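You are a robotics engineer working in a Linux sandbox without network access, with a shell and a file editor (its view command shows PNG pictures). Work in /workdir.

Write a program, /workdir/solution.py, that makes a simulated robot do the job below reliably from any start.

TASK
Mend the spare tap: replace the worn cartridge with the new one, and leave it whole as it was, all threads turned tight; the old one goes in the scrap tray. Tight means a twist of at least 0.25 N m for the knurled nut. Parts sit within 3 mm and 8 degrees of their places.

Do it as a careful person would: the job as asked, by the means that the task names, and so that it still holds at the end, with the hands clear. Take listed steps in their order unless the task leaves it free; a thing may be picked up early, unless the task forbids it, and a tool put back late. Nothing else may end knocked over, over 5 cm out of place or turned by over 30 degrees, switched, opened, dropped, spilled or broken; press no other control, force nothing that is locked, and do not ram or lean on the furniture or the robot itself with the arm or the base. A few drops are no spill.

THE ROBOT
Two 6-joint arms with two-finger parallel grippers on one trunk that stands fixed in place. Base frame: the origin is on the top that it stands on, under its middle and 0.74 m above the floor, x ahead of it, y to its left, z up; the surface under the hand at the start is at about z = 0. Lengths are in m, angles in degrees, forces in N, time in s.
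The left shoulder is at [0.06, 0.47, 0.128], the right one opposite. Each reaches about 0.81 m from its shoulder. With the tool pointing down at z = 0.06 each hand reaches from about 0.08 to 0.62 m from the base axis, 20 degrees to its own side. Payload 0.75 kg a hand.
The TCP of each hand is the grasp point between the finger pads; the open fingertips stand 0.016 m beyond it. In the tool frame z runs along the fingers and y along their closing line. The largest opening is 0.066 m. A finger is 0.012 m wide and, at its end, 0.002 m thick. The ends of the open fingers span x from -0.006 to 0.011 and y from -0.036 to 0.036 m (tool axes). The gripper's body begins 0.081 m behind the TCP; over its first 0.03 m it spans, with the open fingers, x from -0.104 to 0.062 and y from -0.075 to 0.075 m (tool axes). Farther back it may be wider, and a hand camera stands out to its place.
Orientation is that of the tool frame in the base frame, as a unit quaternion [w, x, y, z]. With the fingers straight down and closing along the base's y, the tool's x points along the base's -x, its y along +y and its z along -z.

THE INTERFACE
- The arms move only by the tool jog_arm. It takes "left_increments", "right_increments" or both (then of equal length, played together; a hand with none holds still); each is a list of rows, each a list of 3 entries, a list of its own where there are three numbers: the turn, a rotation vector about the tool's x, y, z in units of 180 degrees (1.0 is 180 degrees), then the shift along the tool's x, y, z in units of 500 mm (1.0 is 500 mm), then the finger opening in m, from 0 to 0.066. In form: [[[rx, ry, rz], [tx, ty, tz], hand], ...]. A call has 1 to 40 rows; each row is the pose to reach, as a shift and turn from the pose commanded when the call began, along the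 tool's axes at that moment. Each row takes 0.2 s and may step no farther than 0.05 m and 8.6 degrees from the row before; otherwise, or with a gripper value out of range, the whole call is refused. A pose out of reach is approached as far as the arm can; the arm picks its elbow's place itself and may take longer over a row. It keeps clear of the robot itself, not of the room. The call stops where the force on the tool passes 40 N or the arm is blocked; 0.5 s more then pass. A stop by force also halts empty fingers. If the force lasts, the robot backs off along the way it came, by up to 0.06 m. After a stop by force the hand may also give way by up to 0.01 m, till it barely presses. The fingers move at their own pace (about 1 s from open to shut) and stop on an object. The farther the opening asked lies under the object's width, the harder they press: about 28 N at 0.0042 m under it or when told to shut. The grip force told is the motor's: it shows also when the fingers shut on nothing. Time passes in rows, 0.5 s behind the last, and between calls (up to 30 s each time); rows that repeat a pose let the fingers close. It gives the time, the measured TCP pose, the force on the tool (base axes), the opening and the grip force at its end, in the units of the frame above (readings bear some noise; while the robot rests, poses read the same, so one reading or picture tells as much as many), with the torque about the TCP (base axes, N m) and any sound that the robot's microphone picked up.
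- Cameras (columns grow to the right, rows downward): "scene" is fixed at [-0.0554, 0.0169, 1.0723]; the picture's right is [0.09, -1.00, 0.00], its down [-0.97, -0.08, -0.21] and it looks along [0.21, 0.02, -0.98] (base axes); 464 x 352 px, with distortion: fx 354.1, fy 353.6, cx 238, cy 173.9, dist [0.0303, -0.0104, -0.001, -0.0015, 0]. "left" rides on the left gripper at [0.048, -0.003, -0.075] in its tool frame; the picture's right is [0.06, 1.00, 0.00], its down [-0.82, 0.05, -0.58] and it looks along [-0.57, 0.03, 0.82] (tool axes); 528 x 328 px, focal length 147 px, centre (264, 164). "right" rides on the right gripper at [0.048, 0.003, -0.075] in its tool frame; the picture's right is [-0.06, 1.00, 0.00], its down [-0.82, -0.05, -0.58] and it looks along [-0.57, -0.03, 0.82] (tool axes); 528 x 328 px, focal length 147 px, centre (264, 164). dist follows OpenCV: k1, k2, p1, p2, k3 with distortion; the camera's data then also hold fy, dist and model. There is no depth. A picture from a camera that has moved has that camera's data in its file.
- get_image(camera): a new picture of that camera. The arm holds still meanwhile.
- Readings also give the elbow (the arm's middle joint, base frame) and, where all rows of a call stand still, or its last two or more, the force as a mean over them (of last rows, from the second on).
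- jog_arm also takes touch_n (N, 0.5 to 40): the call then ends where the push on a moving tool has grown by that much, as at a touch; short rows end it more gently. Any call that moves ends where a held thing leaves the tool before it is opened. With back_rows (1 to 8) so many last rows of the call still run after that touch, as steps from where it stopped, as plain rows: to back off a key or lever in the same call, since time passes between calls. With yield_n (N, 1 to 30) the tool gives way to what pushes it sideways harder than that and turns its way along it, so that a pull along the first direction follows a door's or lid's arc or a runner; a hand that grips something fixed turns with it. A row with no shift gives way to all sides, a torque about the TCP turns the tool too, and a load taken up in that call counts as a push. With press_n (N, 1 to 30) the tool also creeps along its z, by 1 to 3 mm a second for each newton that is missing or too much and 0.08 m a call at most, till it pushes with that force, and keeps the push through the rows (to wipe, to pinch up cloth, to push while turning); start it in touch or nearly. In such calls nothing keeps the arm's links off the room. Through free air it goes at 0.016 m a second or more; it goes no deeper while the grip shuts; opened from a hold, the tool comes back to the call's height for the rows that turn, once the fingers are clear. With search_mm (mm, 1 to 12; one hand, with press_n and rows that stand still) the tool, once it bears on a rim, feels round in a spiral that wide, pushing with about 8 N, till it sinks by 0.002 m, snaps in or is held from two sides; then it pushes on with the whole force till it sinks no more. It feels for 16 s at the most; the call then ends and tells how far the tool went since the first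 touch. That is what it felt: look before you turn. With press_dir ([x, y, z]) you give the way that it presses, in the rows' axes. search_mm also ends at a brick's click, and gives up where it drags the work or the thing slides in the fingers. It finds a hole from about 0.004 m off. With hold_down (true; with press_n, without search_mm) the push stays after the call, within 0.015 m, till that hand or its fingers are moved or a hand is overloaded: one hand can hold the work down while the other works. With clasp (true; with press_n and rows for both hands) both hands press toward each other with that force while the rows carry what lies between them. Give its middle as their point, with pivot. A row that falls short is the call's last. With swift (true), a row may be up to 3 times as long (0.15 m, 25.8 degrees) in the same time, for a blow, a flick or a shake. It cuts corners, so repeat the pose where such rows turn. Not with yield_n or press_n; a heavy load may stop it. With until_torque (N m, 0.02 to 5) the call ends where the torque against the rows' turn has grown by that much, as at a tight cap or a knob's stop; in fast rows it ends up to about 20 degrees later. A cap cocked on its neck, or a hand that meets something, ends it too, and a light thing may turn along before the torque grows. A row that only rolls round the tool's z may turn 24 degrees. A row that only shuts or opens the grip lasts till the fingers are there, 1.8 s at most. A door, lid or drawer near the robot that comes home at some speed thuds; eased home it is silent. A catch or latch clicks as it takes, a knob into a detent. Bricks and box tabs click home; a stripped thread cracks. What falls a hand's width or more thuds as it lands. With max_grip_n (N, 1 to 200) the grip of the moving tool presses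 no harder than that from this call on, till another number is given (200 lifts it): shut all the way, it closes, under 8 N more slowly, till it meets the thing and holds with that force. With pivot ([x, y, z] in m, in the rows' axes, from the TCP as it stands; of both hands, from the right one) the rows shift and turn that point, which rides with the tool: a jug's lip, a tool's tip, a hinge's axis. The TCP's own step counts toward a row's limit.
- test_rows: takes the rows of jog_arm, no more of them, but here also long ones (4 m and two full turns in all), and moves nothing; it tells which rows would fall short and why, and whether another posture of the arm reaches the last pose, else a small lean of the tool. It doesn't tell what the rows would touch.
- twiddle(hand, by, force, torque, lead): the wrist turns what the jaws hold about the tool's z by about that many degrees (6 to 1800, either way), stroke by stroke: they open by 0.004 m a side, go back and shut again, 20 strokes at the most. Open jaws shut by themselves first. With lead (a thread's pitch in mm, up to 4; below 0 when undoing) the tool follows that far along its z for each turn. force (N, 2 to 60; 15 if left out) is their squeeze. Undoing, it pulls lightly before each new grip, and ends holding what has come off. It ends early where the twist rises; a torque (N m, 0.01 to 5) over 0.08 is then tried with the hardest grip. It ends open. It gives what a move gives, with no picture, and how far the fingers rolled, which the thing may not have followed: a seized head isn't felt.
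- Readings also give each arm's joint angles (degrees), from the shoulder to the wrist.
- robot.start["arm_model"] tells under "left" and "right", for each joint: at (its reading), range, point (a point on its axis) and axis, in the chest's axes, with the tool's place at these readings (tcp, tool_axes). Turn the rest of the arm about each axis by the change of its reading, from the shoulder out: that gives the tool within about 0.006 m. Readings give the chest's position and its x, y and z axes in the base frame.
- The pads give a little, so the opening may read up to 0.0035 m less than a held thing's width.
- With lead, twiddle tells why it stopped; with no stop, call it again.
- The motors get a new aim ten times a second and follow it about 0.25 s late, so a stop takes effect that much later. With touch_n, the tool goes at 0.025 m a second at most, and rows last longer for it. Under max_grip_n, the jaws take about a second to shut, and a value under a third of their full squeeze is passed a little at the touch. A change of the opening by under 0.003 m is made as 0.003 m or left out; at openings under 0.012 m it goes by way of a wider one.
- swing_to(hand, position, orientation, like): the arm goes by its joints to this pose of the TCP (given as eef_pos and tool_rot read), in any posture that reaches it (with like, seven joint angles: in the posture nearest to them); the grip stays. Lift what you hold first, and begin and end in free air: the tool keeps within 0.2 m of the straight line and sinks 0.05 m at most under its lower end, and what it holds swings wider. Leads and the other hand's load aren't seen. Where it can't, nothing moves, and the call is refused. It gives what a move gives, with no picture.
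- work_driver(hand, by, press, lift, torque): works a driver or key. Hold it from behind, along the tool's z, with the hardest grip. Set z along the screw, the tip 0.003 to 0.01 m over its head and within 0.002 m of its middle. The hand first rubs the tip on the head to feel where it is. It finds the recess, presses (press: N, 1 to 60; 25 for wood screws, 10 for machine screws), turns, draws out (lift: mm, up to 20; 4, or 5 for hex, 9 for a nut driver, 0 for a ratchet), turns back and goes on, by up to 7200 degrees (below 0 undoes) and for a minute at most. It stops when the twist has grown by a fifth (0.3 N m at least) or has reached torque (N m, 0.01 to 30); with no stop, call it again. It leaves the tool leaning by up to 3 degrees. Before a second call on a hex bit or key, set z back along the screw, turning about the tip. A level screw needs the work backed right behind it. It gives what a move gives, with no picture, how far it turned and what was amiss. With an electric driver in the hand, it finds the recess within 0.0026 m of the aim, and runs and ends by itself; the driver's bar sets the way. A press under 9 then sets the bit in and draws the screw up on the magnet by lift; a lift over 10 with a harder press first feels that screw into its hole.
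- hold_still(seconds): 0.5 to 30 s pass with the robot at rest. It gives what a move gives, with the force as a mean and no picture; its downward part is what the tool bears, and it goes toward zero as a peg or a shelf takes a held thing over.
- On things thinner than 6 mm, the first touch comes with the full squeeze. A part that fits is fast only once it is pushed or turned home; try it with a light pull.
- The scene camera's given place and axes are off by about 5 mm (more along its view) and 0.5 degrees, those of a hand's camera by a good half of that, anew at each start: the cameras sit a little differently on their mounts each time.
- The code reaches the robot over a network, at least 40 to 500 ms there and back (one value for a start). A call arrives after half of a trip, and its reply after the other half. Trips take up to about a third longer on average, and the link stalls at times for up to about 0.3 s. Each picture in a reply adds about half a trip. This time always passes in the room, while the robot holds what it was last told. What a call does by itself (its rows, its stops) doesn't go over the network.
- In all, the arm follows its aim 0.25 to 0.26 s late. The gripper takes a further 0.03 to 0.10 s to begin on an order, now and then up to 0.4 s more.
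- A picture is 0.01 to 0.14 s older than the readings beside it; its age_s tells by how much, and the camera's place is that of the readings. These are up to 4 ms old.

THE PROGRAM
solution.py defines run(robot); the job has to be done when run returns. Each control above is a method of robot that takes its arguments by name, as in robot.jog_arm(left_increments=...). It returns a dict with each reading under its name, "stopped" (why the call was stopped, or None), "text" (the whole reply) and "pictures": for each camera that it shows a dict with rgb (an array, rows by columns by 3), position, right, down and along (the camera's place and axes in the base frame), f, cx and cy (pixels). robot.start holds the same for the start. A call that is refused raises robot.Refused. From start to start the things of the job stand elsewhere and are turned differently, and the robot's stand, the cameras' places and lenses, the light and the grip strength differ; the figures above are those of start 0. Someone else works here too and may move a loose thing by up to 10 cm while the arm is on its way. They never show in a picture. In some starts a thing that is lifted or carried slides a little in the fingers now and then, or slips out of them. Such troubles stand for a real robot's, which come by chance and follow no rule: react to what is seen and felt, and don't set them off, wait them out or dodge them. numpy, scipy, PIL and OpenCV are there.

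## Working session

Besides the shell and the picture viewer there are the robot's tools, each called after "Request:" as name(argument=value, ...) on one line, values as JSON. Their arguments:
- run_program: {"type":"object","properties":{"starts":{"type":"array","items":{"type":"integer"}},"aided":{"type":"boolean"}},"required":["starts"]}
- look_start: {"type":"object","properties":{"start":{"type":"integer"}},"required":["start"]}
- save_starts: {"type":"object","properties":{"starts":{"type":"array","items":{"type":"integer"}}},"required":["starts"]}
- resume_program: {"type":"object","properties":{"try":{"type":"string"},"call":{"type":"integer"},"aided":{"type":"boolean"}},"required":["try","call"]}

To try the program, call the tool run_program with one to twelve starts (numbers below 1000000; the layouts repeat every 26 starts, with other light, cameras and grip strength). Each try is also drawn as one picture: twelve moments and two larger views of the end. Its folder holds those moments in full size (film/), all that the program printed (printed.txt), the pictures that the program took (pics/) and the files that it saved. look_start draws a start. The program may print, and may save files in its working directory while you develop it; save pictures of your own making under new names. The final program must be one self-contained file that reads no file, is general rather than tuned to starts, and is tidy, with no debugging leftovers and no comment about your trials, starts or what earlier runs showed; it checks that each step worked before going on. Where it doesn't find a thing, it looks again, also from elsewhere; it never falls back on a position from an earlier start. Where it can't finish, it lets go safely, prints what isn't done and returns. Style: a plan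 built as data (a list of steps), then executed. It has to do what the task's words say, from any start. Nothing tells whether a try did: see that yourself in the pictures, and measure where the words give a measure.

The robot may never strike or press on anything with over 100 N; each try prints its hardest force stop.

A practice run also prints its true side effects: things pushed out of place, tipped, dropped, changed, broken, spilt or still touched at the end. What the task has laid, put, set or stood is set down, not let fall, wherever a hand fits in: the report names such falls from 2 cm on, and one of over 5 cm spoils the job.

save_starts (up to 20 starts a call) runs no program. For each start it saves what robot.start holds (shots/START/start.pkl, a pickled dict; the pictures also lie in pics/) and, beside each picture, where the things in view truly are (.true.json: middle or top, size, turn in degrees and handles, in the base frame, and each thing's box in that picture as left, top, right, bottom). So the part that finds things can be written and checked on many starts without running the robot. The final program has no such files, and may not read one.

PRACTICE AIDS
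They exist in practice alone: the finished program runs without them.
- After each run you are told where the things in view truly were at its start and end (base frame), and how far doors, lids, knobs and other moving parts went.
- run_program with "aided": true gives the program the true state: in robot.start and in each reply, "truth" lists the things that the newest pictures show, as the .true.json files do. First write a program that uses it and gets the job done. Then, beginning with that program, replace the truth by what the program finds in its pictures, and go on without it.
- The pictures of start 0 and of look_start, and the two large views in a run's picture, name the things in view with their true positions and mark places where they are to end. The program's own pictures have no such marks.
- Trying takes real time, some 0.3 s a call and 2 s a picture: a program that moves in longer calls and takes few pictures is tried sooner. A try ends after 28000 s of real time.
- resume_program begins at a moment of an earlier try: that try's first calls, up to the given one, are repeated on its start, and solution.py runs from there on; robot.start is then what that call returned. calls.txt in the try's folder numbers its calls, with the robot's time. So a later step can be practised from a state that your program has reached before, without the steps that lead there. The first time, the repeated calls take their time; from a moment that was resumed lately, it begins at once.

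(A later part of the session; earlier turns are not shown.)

```bash
cd /workdir && cat src/f_job.py | sed -n 420,800p
```

```text
        place = self.grounded(view, part, fits[0].pose, yaw) if tilt_of(place) < 10 else fits[0].pose
        self.take(arm, part, place, tool_for(part, place, grasp), grasp.grip, .02 * is_low(part, place))
        arm.ready = grasp.stage == READY
        arm.move(shift(z=APPROACH) @ arm.pose, pace=.012)

    def grounded(self, view, part, place, yaw):
        """A standing part's pose. The ground tells its height better than a picture; a tall one may be in a tray."""
        rise = min((height - place[2, 3] for height in self.floor(place[:3, 3], .01)), key=abs)
        rise = rise if is_low(part, place) else max(rise + .003, 0)
        return standing(along_sight(view, place, rise * (abs(rise) < .012))[:3, 3], yaw)

    def hand_for(self, arm, part, place):
        """This arm, unless only the other one could take a part there."""
        relief = Relief(self.things(part), self.bare)
        return next((hand for hand in (arm, self.other(arm)) if any(self.feasible(hand, part, place, relief))), arm)

    def fetch(self, arm, part):
        """Takes a loose part in some way: from where it was left, from the tap, or from elsewhere on the table."""
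        if self.holder:
            self.park(arm)
        last = self.places[part.name]
        if part.name in self.resting and len(self.failed_at(last)) < 3:
            sight = self.find_loose(self.hand_for(arm, part, last), part, last)
            if sight and sight.fits[0].support > CERTAIN and rests_alike(sight.fits[0].pose, last):
                return self.pick(sight, part)
        self.resting.discard(part.name)
        if apart(last, self.tap) < .1 and self.take_hanging(arm, part, CLEAR, 1):
            return None
        seen, sights = [], []
        for guess, changes in self.clues(part):
            if len(self.failed_at(guess)) < 4 and all(apart(guess, place) > .025 for place in seen):
                seen.append(guess)
                if sight := self.find_loose(self.hand_for(arm, part, guess), part, guess, changes):
                    sights.append(sight)
                    if sight.fits[0].support > CLEAR:
                        return self.pick(sight, part)
        if self.take_hanging(arm, part, CERTAIN, 3):
            return None
        if not sights:
            self.failures.clear()
            raise Trouble(f'the {part.name} is not to be seen')
        return self.pick(max(sights, key=lambda sight: sight.fits[0].support), part)

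    def obtain(self, arm, part):
        """Gets a loose part into this hand as it is needed; till then it is set down and taken anew."""
        for _ in range(8):
            if arm.part and arm.part.name == part.name and arm.ready:
                return
            if self.holder:
                self.park(arm)
            if arm.leaning or arm is not self.eye:
                self.see_tap(arm, *self.approach(arm, part))
            self.fetch(arm, part)
        raise Trouble(f'the {part.name} cannot be taken as it has to be held')

    # -------------------------------------------- setting down

    def release(self, arm, height=HOVER):
        arm.ease()
        part, arm.part = arm.part, None
        top = carried(arm.pose @ arm.hold, corners_of(part.solids))[:, 2].max()
        arm.grip(opening_for(arm.span + .001))
        if part is HANDLE and tilt_of(arm.pose @ arm.hold) > 20:  # a finger is beside or under the lever
            arm.move(arm.pose @ shift(z=-.04), pace=.004)
        arm.rise(max(height, arm.height + .02), top + TIPS - arm.height)

    def set_down(self, arm, place, rest):
        """Sets the held part at place, by touch; there it is to tip into the pose rest."""
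        part, target = arm.part, place @ inverse(arm.hold)
        arm.travel(shift(z=APPROACH) @ target)
        self.look(arm)
        target = raised(target, max((place @ inverse(arm.hold))[2, 3], TIPS))
        if not arm.lower(target, .02) or arm.height > target[2, 3] + .012:
            arm.rise(arm.height + APPROACH, 0)
            self.bare &= np.linalg.norm((TABLE - place[:3, 3])[..., :2], axis=-1) > .025
            raise Trouble(f'the {part.name} does not come to rest where it should')
        self.leave(part, shift(*(arm.pose @ arm.hold - place)[:2, 3]) @ rest)
        self.release(arm, max(arm.height + APPROACH, part.height + .04))

    def can_set(self, arm, place, relief, tightness):
        tool = place @ inverse(arm.hold)
        return (arm.reaches(tool) and arm.reaches(shift(z=APPROACH) @ tool)
                and relief.tightness(*arm.outlines(tool, opening_for(arm.span))) <= tightness)

    def free_places(self, arm, spots, relief, tightness):
        """The ways in which the held part can be set on these spots: its pose as it leaves the fingers, and at rest."""
        for place, rest in placings(arm.part, arm.hold):
            tips = carried(place @ inverse(arm.hold), blades(opening_for(arm.span)))
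            outline = np.vstack([carried(rest, corners_of(arm.part.solids)), tips[tips[:, 2] < .04]])
            free = (shift(*spot) for spot in spots
                    if relief.room[shadow(outline + spot) > 0].min() > .008 - .004 * tightness)
            ways = ((there @ place, there @ rest) for there in free
                    if self.can_set(arm, there @ place, relief, tightness))
            yield from islice(ways, 0, 60, 5)

    def parking(self, arm, taker):
        """Where to set the held part, near the tap, so that taker (if any) can take it and get it further; or None."""
        part, relief = arm.part, Relief(self.things(), self.bare)
        stage, radius = righting(part, arm.hold).stage - (taker is arm), part.waists[0].width / 2
        out, offset = np.linalg.norm((TABLE - arm.shoulder)[..., :2], axis=-1), TABLE - self.tap[:3, 3]
        away = np.linalg.norm(offset, axis=-1)
        handy = (out > .25) & (out < (.5 if taker is arm else .6)) & (TABLE[..., 0] < .46) & (abs(TABLE[..., 1]) < .43)
        handy &= (away > .135) & (relief.room > max(radius, .015)) & (np.indices(away.shape) % 2 == 0).all(0)
        cramped, behind = np.clip(radius + .03 - relief.room, 0, None), np.clip(-.03 - offset[..., 0], 0, None)
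        spots = TABLE[handy][np.argsort((away + 8 * cramped + 2 * behind)[handy])]
        for tightness in range(3):
            for place, rest in self.free_places(arm, spots, relief, tightness):
                if not taker or any(way[1] <= tightness for way in self.feasible(taker, part, rest, relief, stage)):
                    return place, rest
        return None

    def park(self, taker):
        """Sets what is held on a free spot of the table."""
        arm = self.holder
        for outlooks, hand in ((), taker), (((.3, .15, 0), (.35, .29, 0), (.3, .4, 0)), taker), ((), None):
            self.map_table(arm, outlooks)
            if placing := self.parking(arm, hand):
                return self.set_down(arm, *placing)
        raise Trouble(f'there is no room for the {arm.part.name}')

    # -------------------------------------------- taking apart

    def get(self, arm, part):
        """Takes the topmost part from the tap, or from where it has fallen."""
        if part.name in self.places:
            self.fetch(arm, part)
        elif not self.holder:
            self.see_tap(arm, *self.approach(arm, part))
            seat = self.mounted[-1].seat
            place = self.pull(arm, part, self.tap @ shift(z=seat))
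            if part is RING:
                arm.level = place[2, 3] - seat

    def take_off(self, part):
        if self.mounted[-1] is NUT is part:
            self.undo_nut()
        self.get(self.main, part)
        self.park(self.main)

    def around_nut(self, arm):
        self.see_tap(arm)
        arm.opening = OPEN
        if arm.lower(self.tap @ shift(z=NUT.seat + .013 + PAD[2]) @ pointing_down()):
            arm.rise(HOVER)
            raise Trouble('the fingers met something on their way to the nut')

    def grip_nut(self, arm, angle):
        """Takes a new grip on the nut, with the wrist wound to this angle."""
        if arm.opening < OPEN:
            arm.grip(OPEN)
        arm.wind(angle)
        arm.grip(0.)
        if abs(arm.width - NUT.grip.width + .001) > .003:
            self.leave_nut(arm)
            raise Trouble('the fingers did not get the nut')

    def leave_nut(self, arm):
        arm.grip(OPEN)
        arm.wind(0)
        arm.rise(HOVER)

    def undo_nut(self):
        arm = self.main
        self.around_nut(arm)
        for _ in range(5):
            self.grip_nut(arm, STROKE / 2)
            arm.roll(-STROKE, -PITCH * STROKE / 360)
        self.leave_nut(arm)
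        self.mounted[-1], self.turned = LOOSE_NUT, 0

    def scrap(self):
        arm = self.right
        tray = self.find_tray()
        self.get(arm, WORN)
        self.obtain(arm, WORN)
        relief, outward = Relief(self.things(), self.bare), unit((tray[:3, 3] - arm.shoulder) * [1, 1, 0])
        ways = [shift(*tray[:2, 3] + outward[:2] * further, .004) @ turn(UP * heading(outward)) @ place
                for place, _ in placings(WORN, arm.hold) for further in (0, .012, .024)]
        place = min(ways, key=lambda way: sum(not self.can_set(arm, way, relief, tightness) for tightness in range(3)))
        self.set_down(arm, place, place)
        tray, sight = self.find_tray(), self.find_loose(arm, WORN, self.places[WORN.name])
        if not sight or np.linalg.norm((middle_of(WORN, sight.fits[0].pose) - tray[:3, 3])[:2]) > .045:
            raise Trouble('the worn cartridge is not in the scrap tray')
        self.leave(WORN, sight.fits[0].pose)

    # -------------------------------------------- rebuilding

    def seated(self, arm, part, stretched):
        """Measures the held part and the tap under it; gives the tool's pose with that part on its seat."""
        view, model, top = self.look(arm), tap_model(self.mounted), carried(self.tap, UP * .14)
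        rise = .004 if arm.level is None else .0004
        if stretched:
            found = fit_tap(view, self.tap, self.mounted, .012, rise=rise)
        else:
            found = view.fit(view.slide(self.tap, model, .006).pose, model, [.003, .003, rise / 4, .5, .5, 1], top)
        if found.support < SURE:
            arm.rise(HOVER, 0)
            self.see_tap(arm, *self.approach(arm, part))
            raise Trouble('the tap is not where it was')
        self.tap = shift(*carried(found.pose, UP * .14) - top) @ self.tap
        return self.tap @ shift(z=part.seat) @ inverse(arm.hold)

    def aim(self, arm, part):
        """Brings the held part over the tap, looking on the way down. A stretched arm's lean is measured anew."""
        stretched = self.approach(arm, part)[1] > 12
        arm.travel(raised(self.tap @ inverse(arm.hold), CRUISE if part is NEW else HOVER))
        target = self.seated(arm, part, stretched)
        if stretched or arm.lower(shift(z=part.entry + .01) @ target):
            return target
        return self.seated(arm, part, False)

    def seat(self, arm, part, target):
        """Feels the held part down to its seat; tells whether it got there."""
        def home():
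            return arm.height < target[2, 3] + part.slack

        if not arm.lower(shift(z=part.entry) @ target):
            arm.lower(target, .007, .002)
        if not home() and part in (NEW, LOOSE_NUT, HANDLE) and arm.height < target[2, 3] + part.entry + .008:
            arm.press(8., search_mm=6 if part is NEW else 4)
            for yaw in (4, -8, 12, -16, 8) if part.keyed else ():
                if not home():
                    arm.ease()
                    arm.move(turn(UP * yaw, (arm.pose @ arm.hold)[:3, 3]) @ arm.pose)
                    arm.lower(target, .007, 0.)
        return home() and apart(arm.pose, target) < .009

    def put_on(self, part):
        arm = self.left if part is NEW else self.main
        if self.mounted[-1:] != [part]:
            self.obtain(arm, part)
            for nudge in NUDGES:
                if self.seat(arm, part, self.aim(arm, part) @ shift(*nudge * (2 if part is NEW else 1))):
                    break
                arm.rise(HOVER, part.entry / 2)
            else:
                self.park(arm)
                self.resting.discard(part.name)
                raise Trouble(f'the {part.name} does not go on')
            self.mounted.append(part)
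            self.release(arm)
        if not self.is_seated(arm, part):
            self.places[self.mounted.pop().name] = self.tap
            raise Trouble(f'the {part.name} is not on its seat')

    def is_seated(self, arm, part):
        """Looks whether the topmost part is on its seat."""
        try:
            view = self.see_tap(arm, *self.approach(arm, part))
        except Trouble:
            return False
        seat, model = self.tap @ shift(z=part.seat), only(tap_model(self.mounted), part.solids[0].name)
        if part is WASHER:
            return has_washer(view, seat, self.tap)
        found = view.fit(self.tap, model, [.0007] * 3 + [.1, .1, 3], carried(self.tap, UP * .15), reaches=(2, 1.5))
        return found.support > SURE and (part is not HANDLE or lever_is_right(view, seat))

    def do_up_nut(self):
        arm = self.main
        self.around_nut(arm)
        for _ in range(9):
            self.grip_nut(arm, -STROKE / 2)
            start = arm.rolled(arm.reading)
            snug = arm.roll(STROKE, PITCH * STROKE / 360, until_torque=.12)
            self.turned += arm.rolled(arm.reading) - start
            if snug and self.tighten(arm, TIGHT if self.turned > THREAD else TIGHT / 2):
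                break
        else:
            self.leave_nut(arm)
            raise Trouble('the knurled nut does not get tight')
        self.leave_nut(arm)
        if self.turned <= THREAD:
            self.undo_nut()
            raise Trouble('the knurled nut has jammed on its thread')
        self.mounted[-1] = NUT

    def tighten(self, arm, twist):
        """Turns the nut on by small steps; tells whether the twist got there."""
        self.grip_nut(arm, -60)
        for _ in range(25):
            arm.play([turn(UP * 3)] * 2)
            if arm.twist > twist:
                return True
        return False

    def snap_dome(self):
        arm = self.main
        arm.grip(.03)
        self.see_tap(arm)
        heard = ''
        if arm.lower(self.tap @ shift(z=DOME.seat + DOME.height + TIPS) @ pointing_down() @ shift(-PAD[0]), .006):
            for force in 15, 20, 25, 30, 30:
                if 'snap' not in heard:
                    arm.press(force)
                    heard += arm.reply['text']
        arm.ease()
        arm.rise(HOVER)
        if 'snap' not in heard:
            raise Trouble('the dome cover does not snap home')

    # -------------------------------------------- going through the plan

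    def attempt(self, step):
        """Carries out a step, anew after each mishap; tells whether it is done."""
        for _ in range(12):
            try:
                step.action(self, *step.arguments)
                return True
            except (Trouble, self.refusal, ValueError, IndexError, cv2.error) as trouble:
                print(f'{step.words}: {trouble}')
                if isinstance(trouble, Slip):
                    self.places[trouble.part.name] = trouble.place
        return False

    def stand_back(self):
        """Puts down what is still held and takes both hands clear."""
        self.attempt(Step('put down what is held', lambda job: job.holder and job.park(job.holder)))
        for arm in self.left, self.right:
            self.attempt(Step('stand back', Job.clear, [arm]))


Step = namedtuple('Step', 'words action arguments', defaults=((),))
PLAN = [Step('find the tap', Job.find_tap),
        Step('find the leaflet', Job.find_leaflet),
        Step('note how the table looks', Job.note_table),
        Step('look for room on the table', Job.map_table),
        Step('take off the mixer handle', Job.take_off, [HANDLE]),
        Step('take off the dome cover', Job.take_off, [DOME]),
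        Step('take off the limiter ring', Job.take_off, [RING]),
        Step('undo the knurled nut', Job.undo_nut),
        Step('take off the knurled nut', Job.take_off, [NUT]),
        Step('take off the thrust washer', Job.take_off, [WASHER]),
        Step('find the new cartridge', Job.find_new),
        Step('put the worn cartridge in the scrap tray', Job.scrap),
        Step('put in the new cartridge', Job.put_on, [NEW]),
        Step('put on the thrust washer', Job.put_on, [WASHER]),
        Step('put on the knurled nut', Job.put_on, [LOOSE_NUT]),
        Step('turn the knurled nut tight', Job.do_up_nut),
        Step('put on the limiter ring', Job.put_on, [RING]),
        Step('put on the dome cover', Job.put_on, [DOME]),
        Step('push the dome cover home', Job.snap_dome),
        Step('put on the mixer handle', Job.put_on, [HANDLE])]


def run(robot):
    job = Job(robot)
    left = list(PLAN)
    while left and job.attempt(left[0]):
        left.pop(0)
    job.stand_back()
    print('Not done: ' + '; '.join(step.words for step in left) if left else 'The tap is mended.')
```

```bash
cd /workdir && cat src/a_head.py src/b_models.py src/e_grasps.py
```

```text
"""Mends the spare tap: takes it apart, scraps the worn cartridge, fits the new one, rebuilds it.

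Lengths are in m and angles in degrees. Poses are 4 x 4 matrices in the base frame. Each thing
is located by fitting a model of its edges to a picture from the hand that works on it.
"""
import copy
import math
from collections import namedtuple
from itertools import combinations, islice, product

import cv2
import numpy as np
from scipy.spatial.transform import Rotation


class Trouble(Exception):
    """A step did not work."""


class Slip(Trouble):
    """A part has left the fingers, at about this place."""

    def __init__(self, part, place):
        super().__init__(f'the {part.name} has left the fingers')
        self.part, self.place = part, place


# ---------------------------------------------------------------- poses

UP = np.array([0., 0., 1.])


def unit(vector):
    return vector / max(np.linalg.norm(vector), 1e-9)


def pose(rotation=None, position=(0, 0, 0)):
    matrix = np.eye(4)
    matrix[:3, :3] = np.eye(3) if rotation is None else rotation
    matrix[:3, 3] = position
    return matrix


def shift(x=0., y=0., z=0.):
    return pose(None, (x, y, z))


def turn(vector, about=(0, 0, 0)):
    """The turn by a rotation vector (degrees) about a point."""
    rotation = Rotation.from_rotvec(np.radians(vector)).as_matrix()
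    return pose(rotation, np.asarray(about) - rotation @ about)


def inverse(matrix):
    return pose(matrix[:3, :3].T, -matrix[:3, :3].T @ matrix[:3, 3])


def carried(matrix, points):
    return np.asarray(points) @ matrix[:3, :3].T + matrix[:3, 3]


def turn_of(matrix):
    return np.degrees(Rotation.from_matrix(matrix[:3, :3]).as_rotvec())


def between(first, last, share):
    way, roll = (last - first)[:3, 3], turn_of(last @ inverse(first))
    return shift(*way * share) @ turn(roll * share, first[:3, 3]) @ first


def yaw_of(matrix):
    return math.degrees(math.atan2(matrix[1, 0] - matrix[0, 1], matrix[0, 0] + matrix[1, 1]))


def tilt_of(matrix):
    return math.degrees(math.atan2(math.hypot(*matrix[:2, 2]), matrix[2, 2]))


def lean_of(matrix):
    """The rotation vector that would stand a pose upright."""
    return unit(np.cross(matrix[:3, 2], UP)) * tilt_of(matrix)


def standing(position, yaw=0.):
    return shift(*position) @ turn(UP * yaw)


def raised(place, height):
    return shift(z=height - place[2, 3]) @ place


def pointing_down(yaw=0., pitch=0.):
    """The tool's turn: fingers down, hand camera behind, fingers swung ahead by pitch."""
    return turn(UP * yaw) @ turn([0, 180 - pitch, 0])


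def apart(first, second):
    """The level distance of two poses."""
    return np.linalg.norm((first - second)[:2, 3])


def heading(vector):
    return math.degrees(math.atan2(vector[1], vector[0]))


def wrapped(angle):
    return (angle + 180) % 360 - 180

# ---------------------------------------------------------------- models
# A thing's frame lies under its axis, at its foot; spout, lever and rib point along -x.
# A contrast weighs the picture's planes, inside less outside; its last entry tells whether the sign counts.
# An edge without a line is its solid's outline. Its sight bounds the sine of the elevation it is seen from.

ANY, BLUE, GREY, PAPER = (3, 3, 3, 5, 0), (5, 0, 0, 0, 1), (3, 0, 0, -4, 1), (4, 0, 0, 2, 1)
RED, GOLD, DARK = (0, 5, -3, 0, 1), (0, 0, 5, 0, 1), (0, 0, 0, -5, 1)
ABOVE, BELOW, BENEATH, BESIDE = (.15, 1), (-1, -.15), (-1, -.9), (-.6, .6)

Edge = namedtuple('Edge', 'contrast line sight', defaults=(None, (-1, 1)))
Solid = namedtuple('Solid', 'name corners edges', defaults=((),))
Grip = namedtuple('Grip', 'height width')
Part = namedtuple('Part', 'name solids rests seat height grip waists entry slack keyed', defaults=(False,))


def circle(radius, height):
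    angles = np.linspace(0, 2 * np.pi, 49)
    return np.column_stack([radius * np.cos(angles), radius * np.sin(angles), np.full(49, height)])


def rim(contrast, radius, height, sight=ABOVE):
    return Edge(contrast, circle(radius, height), sight)


def cylinder(radius, foot, top):
    return np.vstack([circle(radius, foot), circle(radius, top)])


def box(xs, ys, zs):
    return np.array([[x, y, z] for x in xs for y in ys for z in zs], float)


def corners_of(solids):
    return np.vstack([solid.corners for solid in solids])


def placed(place, solids):
    return [Solid(name, carried(place, corners),
                  [edge if edge.line is None else edge._replace(line=carried(place, edge.line)) for edge in edges])
            for name, corners, edges in solids]


def only(solids, *names):
    """The solids of other names keep no edges: they merely hide what lies behind them."""
    return [solid if solid.name in names else Solid(solid.name, solid.corners) for solid in solids]


PAD = np.array([.0025, 0, .009])  # the point of the tool that is to lie on a gripped part's axis
TIPS = .017


def fingers(opening):
    """The two fingers, in the tool frame."""
    edge = np.array([[.015, .0177, -.02], [.0076, .0021, .016], [.0076, .0003, .016],
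                     [-.002, .0003, .016], [-.0162, .004, -.025]]) + [0, opening / 2, 0]
    root = box((-.023, .02), (opening / 2 + .008, opening / 2 + .03), (-.045,))
    return [Solid('finger', np.vstack([edge, root]) * [1, side, 1], [Edge(GREY, edge * [1, side, 1])])
            for side in (-1, 1)]


def blades(opening):
    """Points that outline the fingers, in the tool frame."""
    levels = (.016, .004, .002), (-.002, .009, .01), (-.02, .016, .018), (-.045, .021, .03)
    return np.vstack([box(np.linspace(-half, half, 3) + .002, np.outer([-1, 1], np.add(opening / 2, [0, flare])).flat,
                          [z]) for z, half, flare in levels])


# Points that outline the gripper's rail, its camera and bracket, and the wrist.
HAND = np.vstack([box(np.linspace(-.04, .045, 7), np.linspace(-.075, .075, 11), (-.08, -.11)),
                  box(np.linspace(-.104, .064, 12), np.linspace(-.03, .03, 5), (-.08, -.11)),
                  cylinder(.05, -.15, -.19)[::2]])


def cartridge(foot=0., tint=ANY):
    """As much of a cartridge as stands above foot."""
    pieces = [(.034, 'cartridge', cylinder(.015, foot, .034), tint),
              (.034, 'rib', box((-.017, -.015), (-.002, .002), (max(foot, .012), .034)), RED),
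              (.054, 'cartridge', cylinder(.0095, max(foot, .034), .054), ANY),
              (.074, 'cartridge', box((-.0047, .0047), (-.0047, .0047), (max(foot, .054), .074)), ANY)]
    return [Solid(name, corners, [Edge(contrast)]) for top, name, corners, contrast in pieces if top > foot]


STANDING, LYING, PROPPED, INVERTED = (turn((0, tilt, 0)) for tilt in (0, 90, 135, 180))
SIDEWAYS = [turn((0, -8, 0)) @ turn((tilt, 0, 0)) for tilt in (90, -90)]
SOCKET = box((-.0047, .0047), (-.0047, .0047), [0])[[0, 1, 3, 2, 0]]

# rests: how it can lie on the table; seat: the height of its foot on the tap; grip: the height over its foot at which
# the fingers take it for the tap, and its width there; waists: the same for standing it up again, the best first;
# entry: how far over its seat it meets the narrowest fit; slack: how far over it it counts as home.
WORN = Part('worn cartridge', cartridge(), [STANDING, LYING], .107, .074, Grip(.046, .0185),
            [Grip(.047, .0185), Grip(.019, .031), Grip(.067, .009)], .026, .007)
NEW = WORN._replace(name='new cartridge', solids=cartridge(0, BLUE), grip=Grip(.065, .009), keyed=True)
WASHER = Part('thrust washer', [Solid('washer', cylinder(.0165, 0, .004), [Edge(ANY), rim(ANY, .0105, .004)])],
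              [STANDING, LYING], .141, .004, Grip(.0035, .033), [Grip(.002, .033)], .02, .005)
NUT = Part('knurled nut',
           [Solid('nut', cylinder(.0227, 0, .025), [Edge(GOLD), rim(ANY, .0105, .025), rim(ANY, .0198, 0, BELOW),
                                                    rim(ANY, .0105, .023, BENEATH)])],
           [STANDING, LYING, INVERTED], .123, .025, Grip(.01, .047), [Grip(.0125, .047)], .022, .003)
LOOSE_NUT = NUT._replace(seat=.1285, entry=.0165)
RING = Part('limiter ring', [Solid('ring', cylinder(.0144, 0, .008), [Edge(RED), rim(ANY, .0102, .008)])],
            [STANDING, LYING], .148, .008, Grip(.008, .028), [Grip(.004, .028)], .013, .004)
DOME = Part('dome cover',
            [Solid('dome', np.vstack([cylinder(.026, 0, .042), circle(.0213, .047)]),
                   [Edge(ANY), rim(ANY, .026, .042), rim(ANY, .0213, .047), rim(ANY, .011, .047),
                    rim(ANY, .026, 0, BELOW), rim(ANY, .0238, 0, BELOW), rim(ANY, .011, .045, BENEATH)])],
            [STANDING, LYING, PROPPED, INVERTED], .115, .047, Grip(.021, .053), [Grip(.023, .053)], .033, .006)
HANDLE = Part('mixer handle',
              [Solid('handle', cylinder(.019, 0, .022),
                     [Edge(ANY, None, BESIDE), rim(ANY, .019, 0, BELOW), Edge(DARK, SOCKET, BELOW)]),
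               Solid('handle', box((-.08, -.018), (-.008, .008), (.017, .0205)), [Edge(ANY)]),
               Solid('handle', cylinder(.019, .018, .024), [rim(ANY, .0187, .0222), rim(ANY, .0174, .024)])],
              [STANDING, INVERTED, *SIDEWAYS], .166, .024, Grip(.0095, .038), [Grip(.006, .038)], .0155, .003, True)
STACK = [WASHER, NUT, RING, DOME, HANDLE]
PARTS = {part.name: part for part in [WORN, NEW] + STACK}
DROOP = turn([0, -3, 0])
PITCH = .0015  # of the nut's thread
PLATE_TOP = .0195

BODY = [Solid('plate', box((-.06, .06), (-.075, .075), (0, PLATE_TOP)), [Edge(BLUE)]),
        Solid('body', cylinder(.0312, PLATE_TOP, .024), [Edge(ANY)]),
        Solid('spout', box((-.119, -.02), (-.013, .013), (.06, .09))),
        Solid('body', cylinder(.026, .09, .115), [rim(ANY, .026, .115)])]
PLATE_EDGES = [Solid('edge', np.array(ends)) for ends in combinations(BODY[0].corners, 2)
               if np.sum(ends[0] != ends[1]) == 1]
NECK = Solid('body', cylinder(.0195, .115, .133), [Edge(GOLD), rim(ANY, .0163, .133)])

# The leaflet's frame lies in the middle of its foot line; its sloping card is made up of strips.
LEAFLET = [Solid('leaflet', carried(turn((0, -55, 0)), box((x, x + .018), (-.21, .21), [0])))
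           for x in np.arange(0, .32, .018)]
CARD = np.array([[.09, -.21, .13], [0, -.21, .003], [0, .21, .003], [.09, .21, .13]])
LEAFLET[-1] = LEAFLET[-1]._replace(edges=[Edge(PAPER, CARD)])
TRUNK = [Solid('trunk', cylinder(.045, 0, .07)), Solid('trunk', cylinder(.025, .07, .3))]


def middle_of(part, place):
    return carried(place, UP * part.height / 2)


def laid(part, turned, spot):
    """The part turned so, with its middle over a spot and its lowest point as high as that spot."""
    x, y, _ = middle_of(part, turned)
    return shift(*spot - np.array([x, y, carried(turned, corners_of(part.solids))[:, 2].min()])) @ turned


def tap_model(mounted):
    """What shows of the tap with these parts on it, from the bottom up."""
    def seated(part, solids=None):
        return placed(shift(z=part.seat), solids or part.solids)

    if not mounted:
        return BODY + [NECK]
    if DOME in mounted:
        top = seated(HANDLE, placed(DROOP, HANDLE.solids)) if HANDLE in mounted else seated(NEW, cartridge(.054))
        return BODY[:3] + seated(DOME) + top
    solids = BODY + (seated(mounted[2]) if mounted[2:] else
                     [NECK._replace(edges=NECK.edges[:1])] + seated(NEW, cartridge(.026)[:2]))
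    top = mounted[-1]
    if top in (WASHER, RING):
        solids = solids + seated(top)
    return solids + seated(NEW, cartridge(top.seat + top.height - NEW.seat if mounted[1:] else .034))


# ---------------------------------------------------------------- grasps
# The fingers' closing line stays level. A hand that leans one way to take a part and the other way to set
# it down gives it a quarter turn: so a part that has fallen over is stood up again.

READY, UPRIGHT, ON_SIDE, OVERTURNED = range(4)  # how far a grasp gets a part; ready: held as it is needed
PITCHES = 0, -20, 20, -35, 40, 50
PITCH_RANGE = -35, 55  # beyond these the hand would meet the table

Grasp = namedtuple('Grasp', 'stage yaw pitch grip')
Righting = namedtuple('Righting', 'stage pitch lacking')


def holding(point, yaw=0., pitch=0.):
    """The tool's pose with its pads on a point."""
    return shift(*point) @ pointing_down(yaw, pitch) @ shift(*-PAD)


def opening_for(width):
    return min(width + .02, OPEN)


def is_lying(place):
    return 45 < tilt_of(place) < 155


def rests_alike(first, second):
    return first[:3, 2] @ second[:3, 2] > .7


def is_low(part, place):
    """Whether a part is taken with the fingertips on the ground."""
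    return part.height < .05 and tilt_of(place) < 45


def tool_for(part, place, grasp):
    """The tool's pose for a grasp. Its yaw counts from a lying part's axis, or from a lever or rib."""
    facing = heading(place[:3, 2]) if is_lying(place) else heading(place[:3, 0]) * part.keyed
    if is_low(part, place):
        point = middle_of(part, place) + UP * (TIPS - PAD[2] - part.height / 2)
    else:
        point = carried(place, UP * grasp.grip.height)
    return holding(point, facing + grasp.yaw, grasp.pitch)


def pinched(hold, grip):
    """A part's pose in the tool once the fingers have brought its axis into the plane between them."""
    middle, axis = carried(hold, UP * grip.height), hold[:3, 2]
    return shift(y=-middle[1]) @ turn(np.degrees(np.cross(axis, unit(axis * [1, 0, 1]))), middle) @ hold


def righting(part, hold):
    """How a held part is best set down: how it then rests, the hand's pitch, and how far it has to tip by itself."""
    tilt = math.degrees(math.atan2(-hold[0, 2], -hold[2, 2]))
    ways = []
    for stage, goal in (UPRIGHT, 0), (ON_SIDE, 90), (ON_SIDE, -90), (OVERTURNED, 180):
        wanted = wrapped(tilt - goal)
        pitch = np.clip(wanted, *PITCH_RANGE)
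        if abs(wanted - pitch) < (42 if part is HANDLE and stage == UPRIGHT else 21):
            ways.append(Righting(stage, pitch, wanted - pitch))
    return min(ways, key=lambda way: (way.stage * (part is not WORN), abs(way.pitch + way.lacking)))


def grasps(part, place, usual):
    """The grasps for a resting part, each with its cost; usual is the yaw and pitch that it needs at the tap."""
    tilt = tilt_of(place)
    yaws = (0, 180) if is_lying(place) else range(-180, 180, 15)
    if part is HANDLE and not is_lying(place):
        yaws = (90, -90) if tilt > 90 else (0, 30, -30, 150, -150, 180)
    options = []
    for yaw, pitch, waist in product(yaws, {*PITCHES, usual[1]}, part.waists if is_lying(place) else part.waists[:1]):
        grasp = Grasp(READY, yaw, pitch, waist)
        hold = inverse(tool_for(part, place, grasp)) @ place
        stage, _, lacking = righting(part, hold)
        if part is HANDLE and tilt > 45 and hold[2, 2] < -.2:  # a finger would come down on the lever
            continue
        if tilt < 10 and pitch == usual[1] and (yaw == usual[0] or not part.keyed):
            grasp = grasp._replace(grip=part.grip)
        elif part is not WORN:
            grasp = grasp._replace(stage=stage)
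        cost = 70 * grasp.stage + abs(lacking) + abs(pitch) / 3 + abs(yaw) / 15 + 20 * part.waists.index(waist)
        options.append((cost, grasp))
    return sorted(options)


def placings(part, hold):
    """The ways to set a held part on the origin: its pose as it leaves the fingers, and at rest."""
    stage, pitch, lacking = righting(part, hold)
    turned = pose(hold[:3, :3])
    first = -heading((pointing_down(0, pitch) @ turned)[:3, 0]) if stage == UPRIGHT and part.keyed else 0
    for yaw in sorted(range(-180, 180, 30), key=abs):
        yield [laid(part, pointing_down(first + yaw, lean) @ turned, np.zeros(3)) for lean in (pitch, pitch + lacking)]
```

```bash
cd /workdir && cat src/c_vision.py
```

```text
# ---------------------------------------------------------------- pictures

Fit = namedtuple('Fit', 'support pose')
UNSEEN = .2  # what a hidden edge counts for
CHANGE = .07, .06, .05, .04  # more than grain makes of each plane
SHADE = .75  # how much of its light a shaded thing keeps
NEAR = .004  # the least depth in a picture
CELL = .003
TABLE = np.stack(np.meshgrid(np.arange(-.03, .67, CELL), np.arange(-.66, .66, CELL), [0], indexing='ij'), -1)[:, :, 0]
MIDDLE = (TABLE[..., 0] > 0) & (TABLE[..., 0] < .4) & (abs(TABLE[..., 1]) < .45)


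def ranked(fits):
    return sorted(fits, key=lambda fit: -fit.support)


def best(fits):
    return ranked(fits)[0]


def alike(difference):
    """Whether two colours differ by no more than grain and shade do."""
    return ((difference > [-.13, -.07, -.047]) & (difference < [.12, .09, .06])).all(-1)


def cells_of(points):
    return np.rint((points - TABLE[0, 0])[:, :2] / CELL).astype(np.int32)


def cells_under(points):
    return tuple(np.clip(cells_of(points), 0, np.subtract(TABLE.shape[:2], 1)).T)


class View:
    """A picture as planes of coolness, redness, yellowness and light, and its camera's pose."""

    def __init__(self, picture):
        red, green, blue = cv2.split(cv2.GaussianBlur(picture['rgb'].astype(np.float32), (0, 0), .6))
        self.planes = np.dstack([(blue - red) / (blue + red + 12), (red - green) / (red + green + 12),
                                 (green - blue) / (green + blue + 12), np.sqrt((red + green + blue) / 765)])
        axes = np.column_stack([picture['right'], picture['down'], picture['along']])
        self.camera = pose(Rotation.from_matrix(axes).as_matrix(), picture['position'])
        self.focal = picture['f']
        self.middle = np.array([picture['cx'], picture['cy']]) - .5
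        self.hidden = np.zeros(red.shape, np.uint8)

    def project(self, place, points):
        """Pixels and depths of points that are given in the frame place."""
        local = carried(inverse(self.camera) @ place, points)
        depth = np.maximum(local[..., 2:], NEAR)
        return self.focal * local[..., :2] / depth + self.middle, depth

    def sample(self, pixels):
        flat = pixels.reshape(-1, pixels.shape[-2], 2).astype(np.float32)
        values = cv2.remap(self.planes, flat[..., 0], flat[..., 1], cv2.INTER_LINEAR, borderMode=cv2.BORDER_REPLICATE)
        return values.reshape(pixels.shape[:-1] + (4,))

    def inside(self, pixels):
        return (pixels > 2).all(-1) & (pixels < np.subtract(self.hidden.shape[::-1], 3)).all(-1)

    def visible(self, pixels, hidden):
        shown = self.inside(pixels)
        column, row = np.rint(pixels[shown]).astype(int).T
        shown[shown] = hidden[row, column] == 0
        return shown

    def in_front(self, place, corners):
        """The pixels of the corners of as much of a convex solid as lies in front of the camera."""
        local = carried(inverse(self.camera) @ place, corners)
        front, behind = local[local[:, 2] > NEAR, None], local[local[:, 2] <= NEAR]
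        cuts = front + (behind - front) * (front[..., 2:] - NEAR) / (front - behind)[..., 2:]
        return self.project(self.camera, np.vstack([front[:, 0], cuts.reshape(-1, 3)]))[0]

    def hide(self, place, solids, hidden=None, border=2):
        """Leaves what lies behind these solids out of the fits to come."""
        hidden = self.hidden if hidden is None else hidden
        for solid in solids:
            if len(pixels := self.in_front(place, solid.corners)):
                hull = cv2.convexHull(np.rint(pixels).astype(np.int32))
                cv2.fillConvexPoly(hidden, hull, 1)
                cv2.polylines(hidden, [hull], True, 1, border)

    def keep_changes(self, before, blue=False):
        """Leaves out all that shows as in an earlier picture from about the same place, shaded or not.

        With blue, all that is blue is kept as well.
        """
        light = [(view.planes[..., 3] * 255).astype(np.uint8) for view in (self, before)]
        flow = cv2.DISOpticalFlow_create(cv2.DISOpticalFlow_PRESET_FAST).calc(*light, None)
        old = before.sample(np.dstack(np.indices(self.hidden.shape)[::-1]) + flow)
        old[..., 3] *= np.median(self.planes[..., 3] / (old[..., 3] + 1e-6))
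        near = np.ones((3, 3), np.uint8)
        beyond = np.maximum(self.planes - cv2.dilate(old, near), cv2.erode(old, near) * [1, 1, 1, SHADE] - self.planes)
        self.hidden |= before.hidden
        self.changed = ((beyond > CHANGE).any(-1) | blue & (self.planes[..., 0] > .3)) & (self.hidden == 0)
        self.hidden |= cv2.dilate(cv2.blur(self.changed.astype(np.float32), (7, 7)), near) < .12

    def novelty(self, place, solids):
        """How new a thing there is to the picture: 1 where a good part of its silhouette has changed."""
        silhouette = np.zeros_like(self.hidden)
        self.hide(place, solids, silhouette, 1)
        return min(self.changed[silhouette > 0].sum() / (.3 * silhouette.sum() + 1), 1)

    def edges(self, place, solids, gap=2.):
        """Points on the edges that face the camera: position, pixel, outward normal, contrast and share."""
        hidden = np.zeros_like(self.hidden)
        found = [(np.zeros((0, 3)), np.zeros((0, 2)), np.zeros((0, 2)), np.zeros((0, 5)), np.zeros(0))]
        eye = carried(inverse(place), self.camera[:3, 3])
        for solid in solids[::-1 if eye[2] > 0 else 1]:
            elevation = unit(eye - solid.corners.mean(0))[2]
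            for contrast, line, (low, high) in solid.edges:
                if not low <= elevation <= high:
                    continue
                if line is None:
                    hull = cv2.convexHull(self.project(place, solid.corners)[0].astype(np.float32), returnPoints=False)
                    line = solid.corners[np.r_[hull[:, 0], hull[0]]]
                start, depth = self.project(place, line)
                run = np.diff(start, axis=0)
                length = np.linalg.norm(run, axis=1) + 1e-9
                passed = np.r_[0, np.cumsum(length)]
                along = np.arange(gap / 2, min(passed[-1], 4000), gap)
                side = np.searchsorted(passed, along) - 1
                share = ((along - passed[side]) / length[side])[:, None]
                pixels = start[side] + run[side] * share
                share = share * depth[side] / (share * depth[side] + (1 - share) * depth[side + 1])
                points = line[side] * (1 - share) + line[side + 1] * share
                sense = np.sign(cv2.contourArea(start.astype(np.float32), oriented=True))
                normals = run[side][:, ::-1] * [sense, -sense] / length[side, None]
                shown = self.visible(pixels, hidden) | ~self.inside(pixels)
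                count = shown.sum()
                found.append((points[shown], pixels[shown], normals[shown], np.tile(contrast, (count, 1)),
                              np.full(count, 1 / max(count, 8))))
            self.hide(place, [solid], hidden)
        return [np.concatenate(column) for column in zip(*found)]

    def strength(self, pixels, normals, contrast):
        """How much the picture looks like the wanted edge at these pixels."""
        step = (self.sample(pixels - .8 * normals) - self.sample(pixels + .8 * normals)) * contrast[..., :4]
        return np.where(contrast[..., 4], step.sum(-1), np.linalg.norm(step, axis=-1))

    def nearest_edge(self, pixels, normals, contrast, reach):
        """The distance along each normal to the likeliest edge, and that edge's weight."""
        steps = np.arange(-reach - .5, reach + .51, .25)
        values = self.strength(pixels[:, None] + normals[:, None] * steps[:, None], normals[:, None], contrast[:, None])
        middle = values[:, 2:-2]
        peaks = (middle >= values[:, 1:-3]) & (middle > values[:, 3:-1]) & (middle > 0)
        best = np.argmax(peaks * middle * np.exp(-.5 * (steps[2:-2] / reach) ** 2), 1)
        rows = np.arange(len(best))
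        before, top, behind = (values[rows, best + k] for k in (0, 2, 4))
        finer = np.clip(.25 * (before - behind) / np.minimum(before - 2 * top + behind, -1e-6), -.3, .3)
        return steps[best + 2] + finer, peaks[rows, best] * np.clip(top / .4, 0, 1) ** 2

    def slide(self, place, solids, reach):
        """Slides the model level by up to reach: its best score and pose."""
        points, pixels, normals, contrast, _ = self.edges(place, solids, 3.)
        inside = np.flatnonzero(self.inside(pixels))
        if len(inside) < 12:
            return Fit(0., place)
        few = inside[::1 + len(inside) // 120]
        points, normals, contrast = carried(place, points[few]), normals[few], contrast[few]
        stride = max(self.project(np.eye(4), points)[1].mean() / self.focal, reach / 60, .0003)
        span = np.arange(-round(reach / stride), round(reach / stride) + 1) * stride
        moves = np.stack(np.meshgrid(span, span, [0]), -1).reshape(-1, 1, 3)
        pixels = self.project(np.eye(4), points + moves)[0]
        values = np.clip(self.strength(pixels, normals, contrast) / .6, -.3, 1)
        scores = np.where(self.visible(pixels, self.hidden), values, UNSEEN).mean(1)
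        return Fit(scores.max(), shift(*moves[np.argmax(scores), 0]) @ place)

    def fit(self, place, solids, spread, pivot, expected=None, reaches=(3, 2, 1.5, 1.5), evenly=False):
        """Fits a pose to the edges; spread is how far it may shift and turn (about pivot) from expected.

        Its support is the share that shows of the edges in sight; or, evenly, of each edge whether hidden or not.
        """
        def moved(change):
            return shift(*change[:3]) @ turn(change[3:], pivot) @ expected

        expected = place if expected is None else expected
        spread = np.asarray(spread, float)
        offset = place @ inverse(expected)
        change = np.r_[carried(offset, pivot) - pivot, turn_of(offset)]
        for reach in reaches:
            points, pixels, normals, contrast, shares = self.edges(moved(change), solids)
            shown = self.visible(pixels, self.hidden)
            if shown.sum() < 12:
                return Fit(0., expected)
            points, pixels, normals, contrast = points[shown], pixels[shown], normals[shown], contrast[shown]
            misses, weights = self.nearest_edge(pixels, normals, contrast, reach)
            slopes = np.column_stack([((self.project(moved(change + nudge), points)[0] - pixels) * normals).sum(1)
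                                      for nudge in np.diag(spread) / 1000]) * 1000
            step = np.zeros(6)
            for softness in (1., .6, .4, .3, .3):
                trust = weights / (1 + ((misses - slopes @ step) / (reach * softness)) ** 2)
                step = np.linalg.solve(slopes.T @ (slopes * trust[:, None]) + np.eye(6),
                                       slopes.T @ (trust * misses) - change / spread)
            change = change + step * spread
        agreeing = np.full(len(shown), UNSEEN)
        agreeing[shown] = np.sqrt(weights) * (abs(misses - slopes @ step) < .8)
        return Fit(np.average(agreeing, weights=shares if evenly else shown), moved(change))

    def tints(self, points):
        """The colours that show at those of the points which are in sight."""
        pixels = self.project(np.eye(4), points)[0]
        return self.sample(pixels)[self.visible(pixels, self.hidden), :3]

    def from_above(self, height):
        """The picture laid on a level plane over the table, each plane less the wood's; and where it shows."""
        pixels, depth = self.project(shift(z=height), TABLE)
        shown = self.visible(pixels, self.hidden) & (depth[..., 0] > .02)
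        planes = self.sample(pixels)
        warm = shown & (planes[..., 0] < -.1) & (planes[..., 1] < .25)
        return (planes - np.median(planes[warm], 0), shown) if warm.any() else (planes, warm)

    def wood(self):
        """The cells of the table that show bare."""
        planes, shown = self.from_above(0)
        coolness, _, _, light = np.moveaxis(self.sample(self.project(np.eye(4), TABLE)[0]), -1, 0)
        sunlit = (light > .9) & (coolness < -.04)
        return shown & (alike(cv2.GaussianBlur(planes, (0, 0), 1.5)[..., :3]) | sunlit)

    def patch(self, tint, size, height, yaws):
        """The rectangle on the table that stands out most by its tint: its score and pose."""
        planes, shown = self.from_above(height)
        colour = np.clip(planes @ tint[:4] + tint[4], 0, 1) * shown
        fits = []
        for yaw in yaws:
            means = []
            for kernel in footprint(size, yaw), footprint(np.add(size, .04), yaw) - footprint(size, yaw):
                seen = cv2.filter2D(shown.astype(float), -1, kernel, borderType=cv2.BORDER_CONSTANT)
                means.append(cv2.filter2D(colour, -1, kernel, borderType=cv2.BORDER_CONSTANT)
                             / np.maximum(seen, .9 * kernel.sum()))
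            scores = (means[0] - means[1]) * MIDDLE
            fits.append(Fit(scores.max(), standing(TABLE[np.unravel_index(np.argmax(scores), scores.shape)], yaw)))
        return best(fits)


def shadow(points):
    """The cells of the table under these points and between them."""
    return cv2.fillConvexPoly(np.zeros(TABLE.shape[:2], np.uint8), cv2.convexHull(cells_of(points)[:, ::-1].copy()), 1)


def grown(heights, margin):
    size = 2 * round(abs(margin) / CELL) + 1
    disc = cv2.getStructuringElement(cv2.MORPH_ELLIPSE, (size, size))
    return (cv2.dilate if margin > 0 else cv2.erode)(heights, disc)


class Relief:
    """How high things stand on the table. What is neither known nor bare is taken to be no higher than a basket."""
    MARGINS = .015, .006, 0, -.009

    def __init__(self, things, bare):
        known = np.zeros(bare.shape, np.float32)
        known[:, [0, -1]] = known[-1] = 1
        for place, solids in things:
            for solid in placed(place, solids):
                known = np.maximum(known, shadow(solid.corners) * np.float32(solid.corners[:, 2].max()))
        self.room = cv2.distanceTransform((bare & (known == 0)).astype(np.uint8), cv2.DIST_L2, 5) * CELL
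        self.near, feared = grown(known, .009), np.maximum(known, np.float32(.08) * ~bare)
        self.maps = [(grown(known, margin / 3) - .007, grown(feared, margin) - .003) for margin in self.MARGINS]

    def tightness(self, *outlines):
        """How many of the margins are not kept by the points of the fingers and those of the rest of the arm."""
        cells = [cells_under(points) for points in outlines]
        return sum(any((heights[under] > points[:, 2]).any() for heights, under, points in zip(maps, cells, outlines))
                   for maps in self.maps)

    def crowding(self, points, ground):
        """The share of these points that have a known thing close beside them which stands above the ground."""
        return np.mean(self.near[cells_under(points)] > np.maximum(points[:, 2] - .003, ground + .008))


def footprint(size, yaw=0.):
    """A turned rectangle as a mask with the table's grid."""
    span = np.arange(-44, 45) * CELL
    local = carried(turn(-UP * yaw), np.stack(np.meshgrid(span, span, [0], indexing='ij'), -1)[:, :, 0])
    return (abs(local[..., :2]) <= np.divide(size, 2)).all(-1).astype(float)


def fit_tap(view, guess, mounted, reach, yaws=(0,), rise=.004):
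    """Fits the tap: first its plate, then its top, whose offset from the plate tells its lean."""
    model = tap_model(mounted)
    plate, top = only(model, 'plate'), only(model[:3]) + model[3:]
    place = best(view.slide(guess @ turn(UP * yaw), plate, reach) for yaw in yaws).pose
    place = view.fit(place, plate, [.01, .01, rise / 4, .3, .3, 5], place[:3, 3], reaches=(4, 3, 2)).pose
    fits = []
    for start in place, shift(z=-rise) @ place, shift(z=rise) @ place:
        aside = (view.slide(start, top, min(reach, .016)).pose - start)[:3, 3]
        leaning = turn(np.degrees(np.cross(UP, aside) / .14), start[:3, 3]) @ start
        fits.append(view.fit(leaning, model, [.01, .01, rise / 4, 4, 4, 4], carried(place, UP * .14)))
    return best(fits)


def fit_leaflet(view, tap):
    """Fits the leaflet, which stands behind the tap."""
    card = LEAFLET[-1:]
    starts = [view.slide(standing(tap[:3, 3] + [x, y, 0], yaw), card, .028)
              for x in (.1, .15, .2) for y in np.arange(-.15, .16, .05) for yaw in range(-21, 22, 3)]
    return best(view.fit(place, card, [.01, .01, .002, 1, 1, 3], place[:3, 3], reaches=(4, 3, 2, 1.5))
                for _, place in ranked(starts)[:4])


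def along_sight(view, place, rise):
    """The pose that is higher by rise and shows at the same place of the picture."""
    sight = view.camera[:3, 3] - place[:3, 3]
    return shift(*sight * rise / sight[2]) @ place


def ribless(part):
    return [solid for solid in part.solids if solid.name != 'rib']


def fit_part(view, place, part, tilt=3.):
    """Fits a part that is about at place."""
    spread = .003, .003, .002, tilt, tilt, 5
    support, place = view.fit(place, ribless(part), spread, middle_of(part, place), evenly=True)
    if part.name == NUT.name and tilt_of(place) < 45:  # its top is even, its hollow side is not
        face = np.array([circle(radius, NUT.height) for radius in np.arange(.014, .0201, .001)])
        light = view.sample(view.project(place, face)[0])[..., 3]
        support -= np.clip(np.median(np.ptp(light, axis=0)) / light.mean() - .06, 0, .1) * 2
    if part is WASHER:  # it is grey
        tints = view.sample(view.project(place, circle(.0135, WASHER.height / 2))[0])[:, :3]
        support *= min(.5 + np.mean((abs(tints) < [.15, .09, .09]).all(1)), 1)
    return Fit(support, place)


def fit_loose(view, guess, part, reach):
    """Fits a part that rests as guessed, but may be off by reach and by some millimetres in height."""
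    starts = [view.slide(along_sight(view, guess, rise), ribless(part), reach) for rise in np.arange(-.006, .007, .003)]
    return best(fit_part(view, place, part, 1.5) for _, place in ranked(starts)[:4])


def fit_hanging(view, seat, part):
    """Fits a part that has fallen on to the tap."""
    angles = (13, 27) if part in (WASHER, RING, DOME) else (13,)
    tilts = [np.eye(4)] + [turn(carried(turn(UP * yaw), (angle, 0, 0)))
                           for yaw in range(0, 360, 45) for angle in angles]
    rises = np.arange(0, max(part.entry + .006, .175 - part.seat - part.height), .004)
    starts = [view.slide(seat @ shift(z=rise) @ tilt @ turn(UP * yaw), ribless(part), .007)
              for rise in rises for tilt in tilts for yaw in range(0, 360 if part is HANDLE else 1, 90)]
    hanging = best(fit_part(view, place, part, 4) for _, place in ranked(starts)[:6])
    seated = fit_part(view, seat, part, 1)
    return Fit(hanging.support, seat) if seated.support > hanging.support - .1 and not part.keyed else hanging


def likely_poses(view, spots, part, reach):
    """The poses, the likeliest first, in which a part may have come to rest within reach of one of these spots."""
    extent = np.linalg.norm(corners_of(part.solids) - UP * part.height / 2, axis=1).max()
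    turns = round(extent * view.focal / view.camera[2, 3])
    fits = []
    for rest in part.rests:
        yaws = [0] if abs(rest[2, 2]) > .99 and part is not HANDLE else np.arange(turns) * 360 / turns
        starts = [ranked(view.slide(laid(part, turn(UP * yaw) @ rest, spot), ribless(part), reach) for yaw in yaws)
                  for spot in spots]
        for _, place in ranked(fit for turned in starts for fit in turned[:4])[:4 + len(spots) // 3]:
            fits.append(best(fit_part(view, along_sight(view, place, rise), part) for rise in (-.005, 0, .005)))
    marks = [[0, 0, 0], [0, 0, .04], [-.06 * (part is HANDLE), 0, 0]]
    distinct = []
    for fit in ranked(fits):
        if all(abs(carried(fit.pose, marks) - carried(other.pose, marks)).max() > .01 for other in distinct):
            distinct.append(fit)
    return distinct


def fit_held(view, tool, hold, part, fresh):
    """Fits the pose of a part in the fingers, which centre it along their closing line.

    A fresh hold may be off across the fingers; later the part can only have slid down or swung.
    """
    def fitted(changes, spread):
        starts = [view.slide(change @ hold, part.solids, 0) for change in changes]
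        return best(view.fit(place, part.solids, spread + [4 if part.keyed else .01], PAD, reaches=(2, 1.5, 1.5))
                    for _, place in ranked(starts)[:4])

    view = copy.copy(view)
    view.camera = inverse(tool) @ view.camera
    if fresh:
        depths = np.arange(-.006, .0061, .002) if part is NEW else [0]
        return fitted([shift(x, 0, z) for x in np.arange(-.005, .0051, .001) for z in depths],
                      [.001, .0003, .001 if part is NEW else .0002, .3, 2 if part is NEW else .3])
    firm = fitted([np.eye(4)], [.0005, .0003, .0002, .3, .3])
    overlap = TIPS - carried(hold, corners_of(part.solids))[:, 2].min()
    moved = fitted([shift(*-slid * tool[2, :3]) @ turn((0, swing, 0), PAD)
                    for slid in np.arange(0, np.clip(overlap, .001, .025), .0015) for swing in range(-16, 17, 4)],
                   [.0003, .0003, .001, .3, 1.5])
    return moved if moved.support > firm.support + .12 else firm


def has_washer(view, place, tap):
    """Whether the dark grey washer lies at place: a cartridge's top is as light as its stem, or far bluer."""
    stem = np.median(view.sample(view.project(tap, box((-.003, 0, .003), (-.003, 0, .003), (.175, .18)))[0]), 0)
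    pixels, depth = view.project(place, circle(.013, WASHER.height))
    coolness, _, _, light = view.sample(pixels)[depth[:, 0] <= np.median(depth)].T
    return np.mean((coolness < stem[0] + .26) & (light < .75 * stem[3])) > .6


def lever_is_right(view, place):
    """Whether a handle's lever points as at place, and not a quarter or half turn off."""
    lever = HANDLE._replace(solids=HANDLE.solids[1:2])
    right, *wrong = (fit_part(view, place @ turn(UP * yaw) @ DROOP, lever).support for yaw in range(0, 360, 90))
    return right > max(wrong)


def rib_of(view, place):
    """How red the rib of a cartridge at place shows, and the cartridge's pose by it."""
    rib = np.array([[-.0165, y, z] for y in (-.001, .001) for z in np.arange(.016, .033, .002)])
    facing = heading((place - view.camera)[:3, 3])
    poses = [standing(place[:3, 3], facing + yaw) for yaw in range(-70, 71)]
    red = view.sample(np.array([view.project(option, rib)[0] for option in poses]))[..., 1].mean(1)
    red = red - np.median(red)
    weights = np.clip(red - red.max() / 2, 0, None)
    return Fit(red.max(), poses[round(np.average(np.arange(len(poses)), weights=weights + 1e-9))])
```

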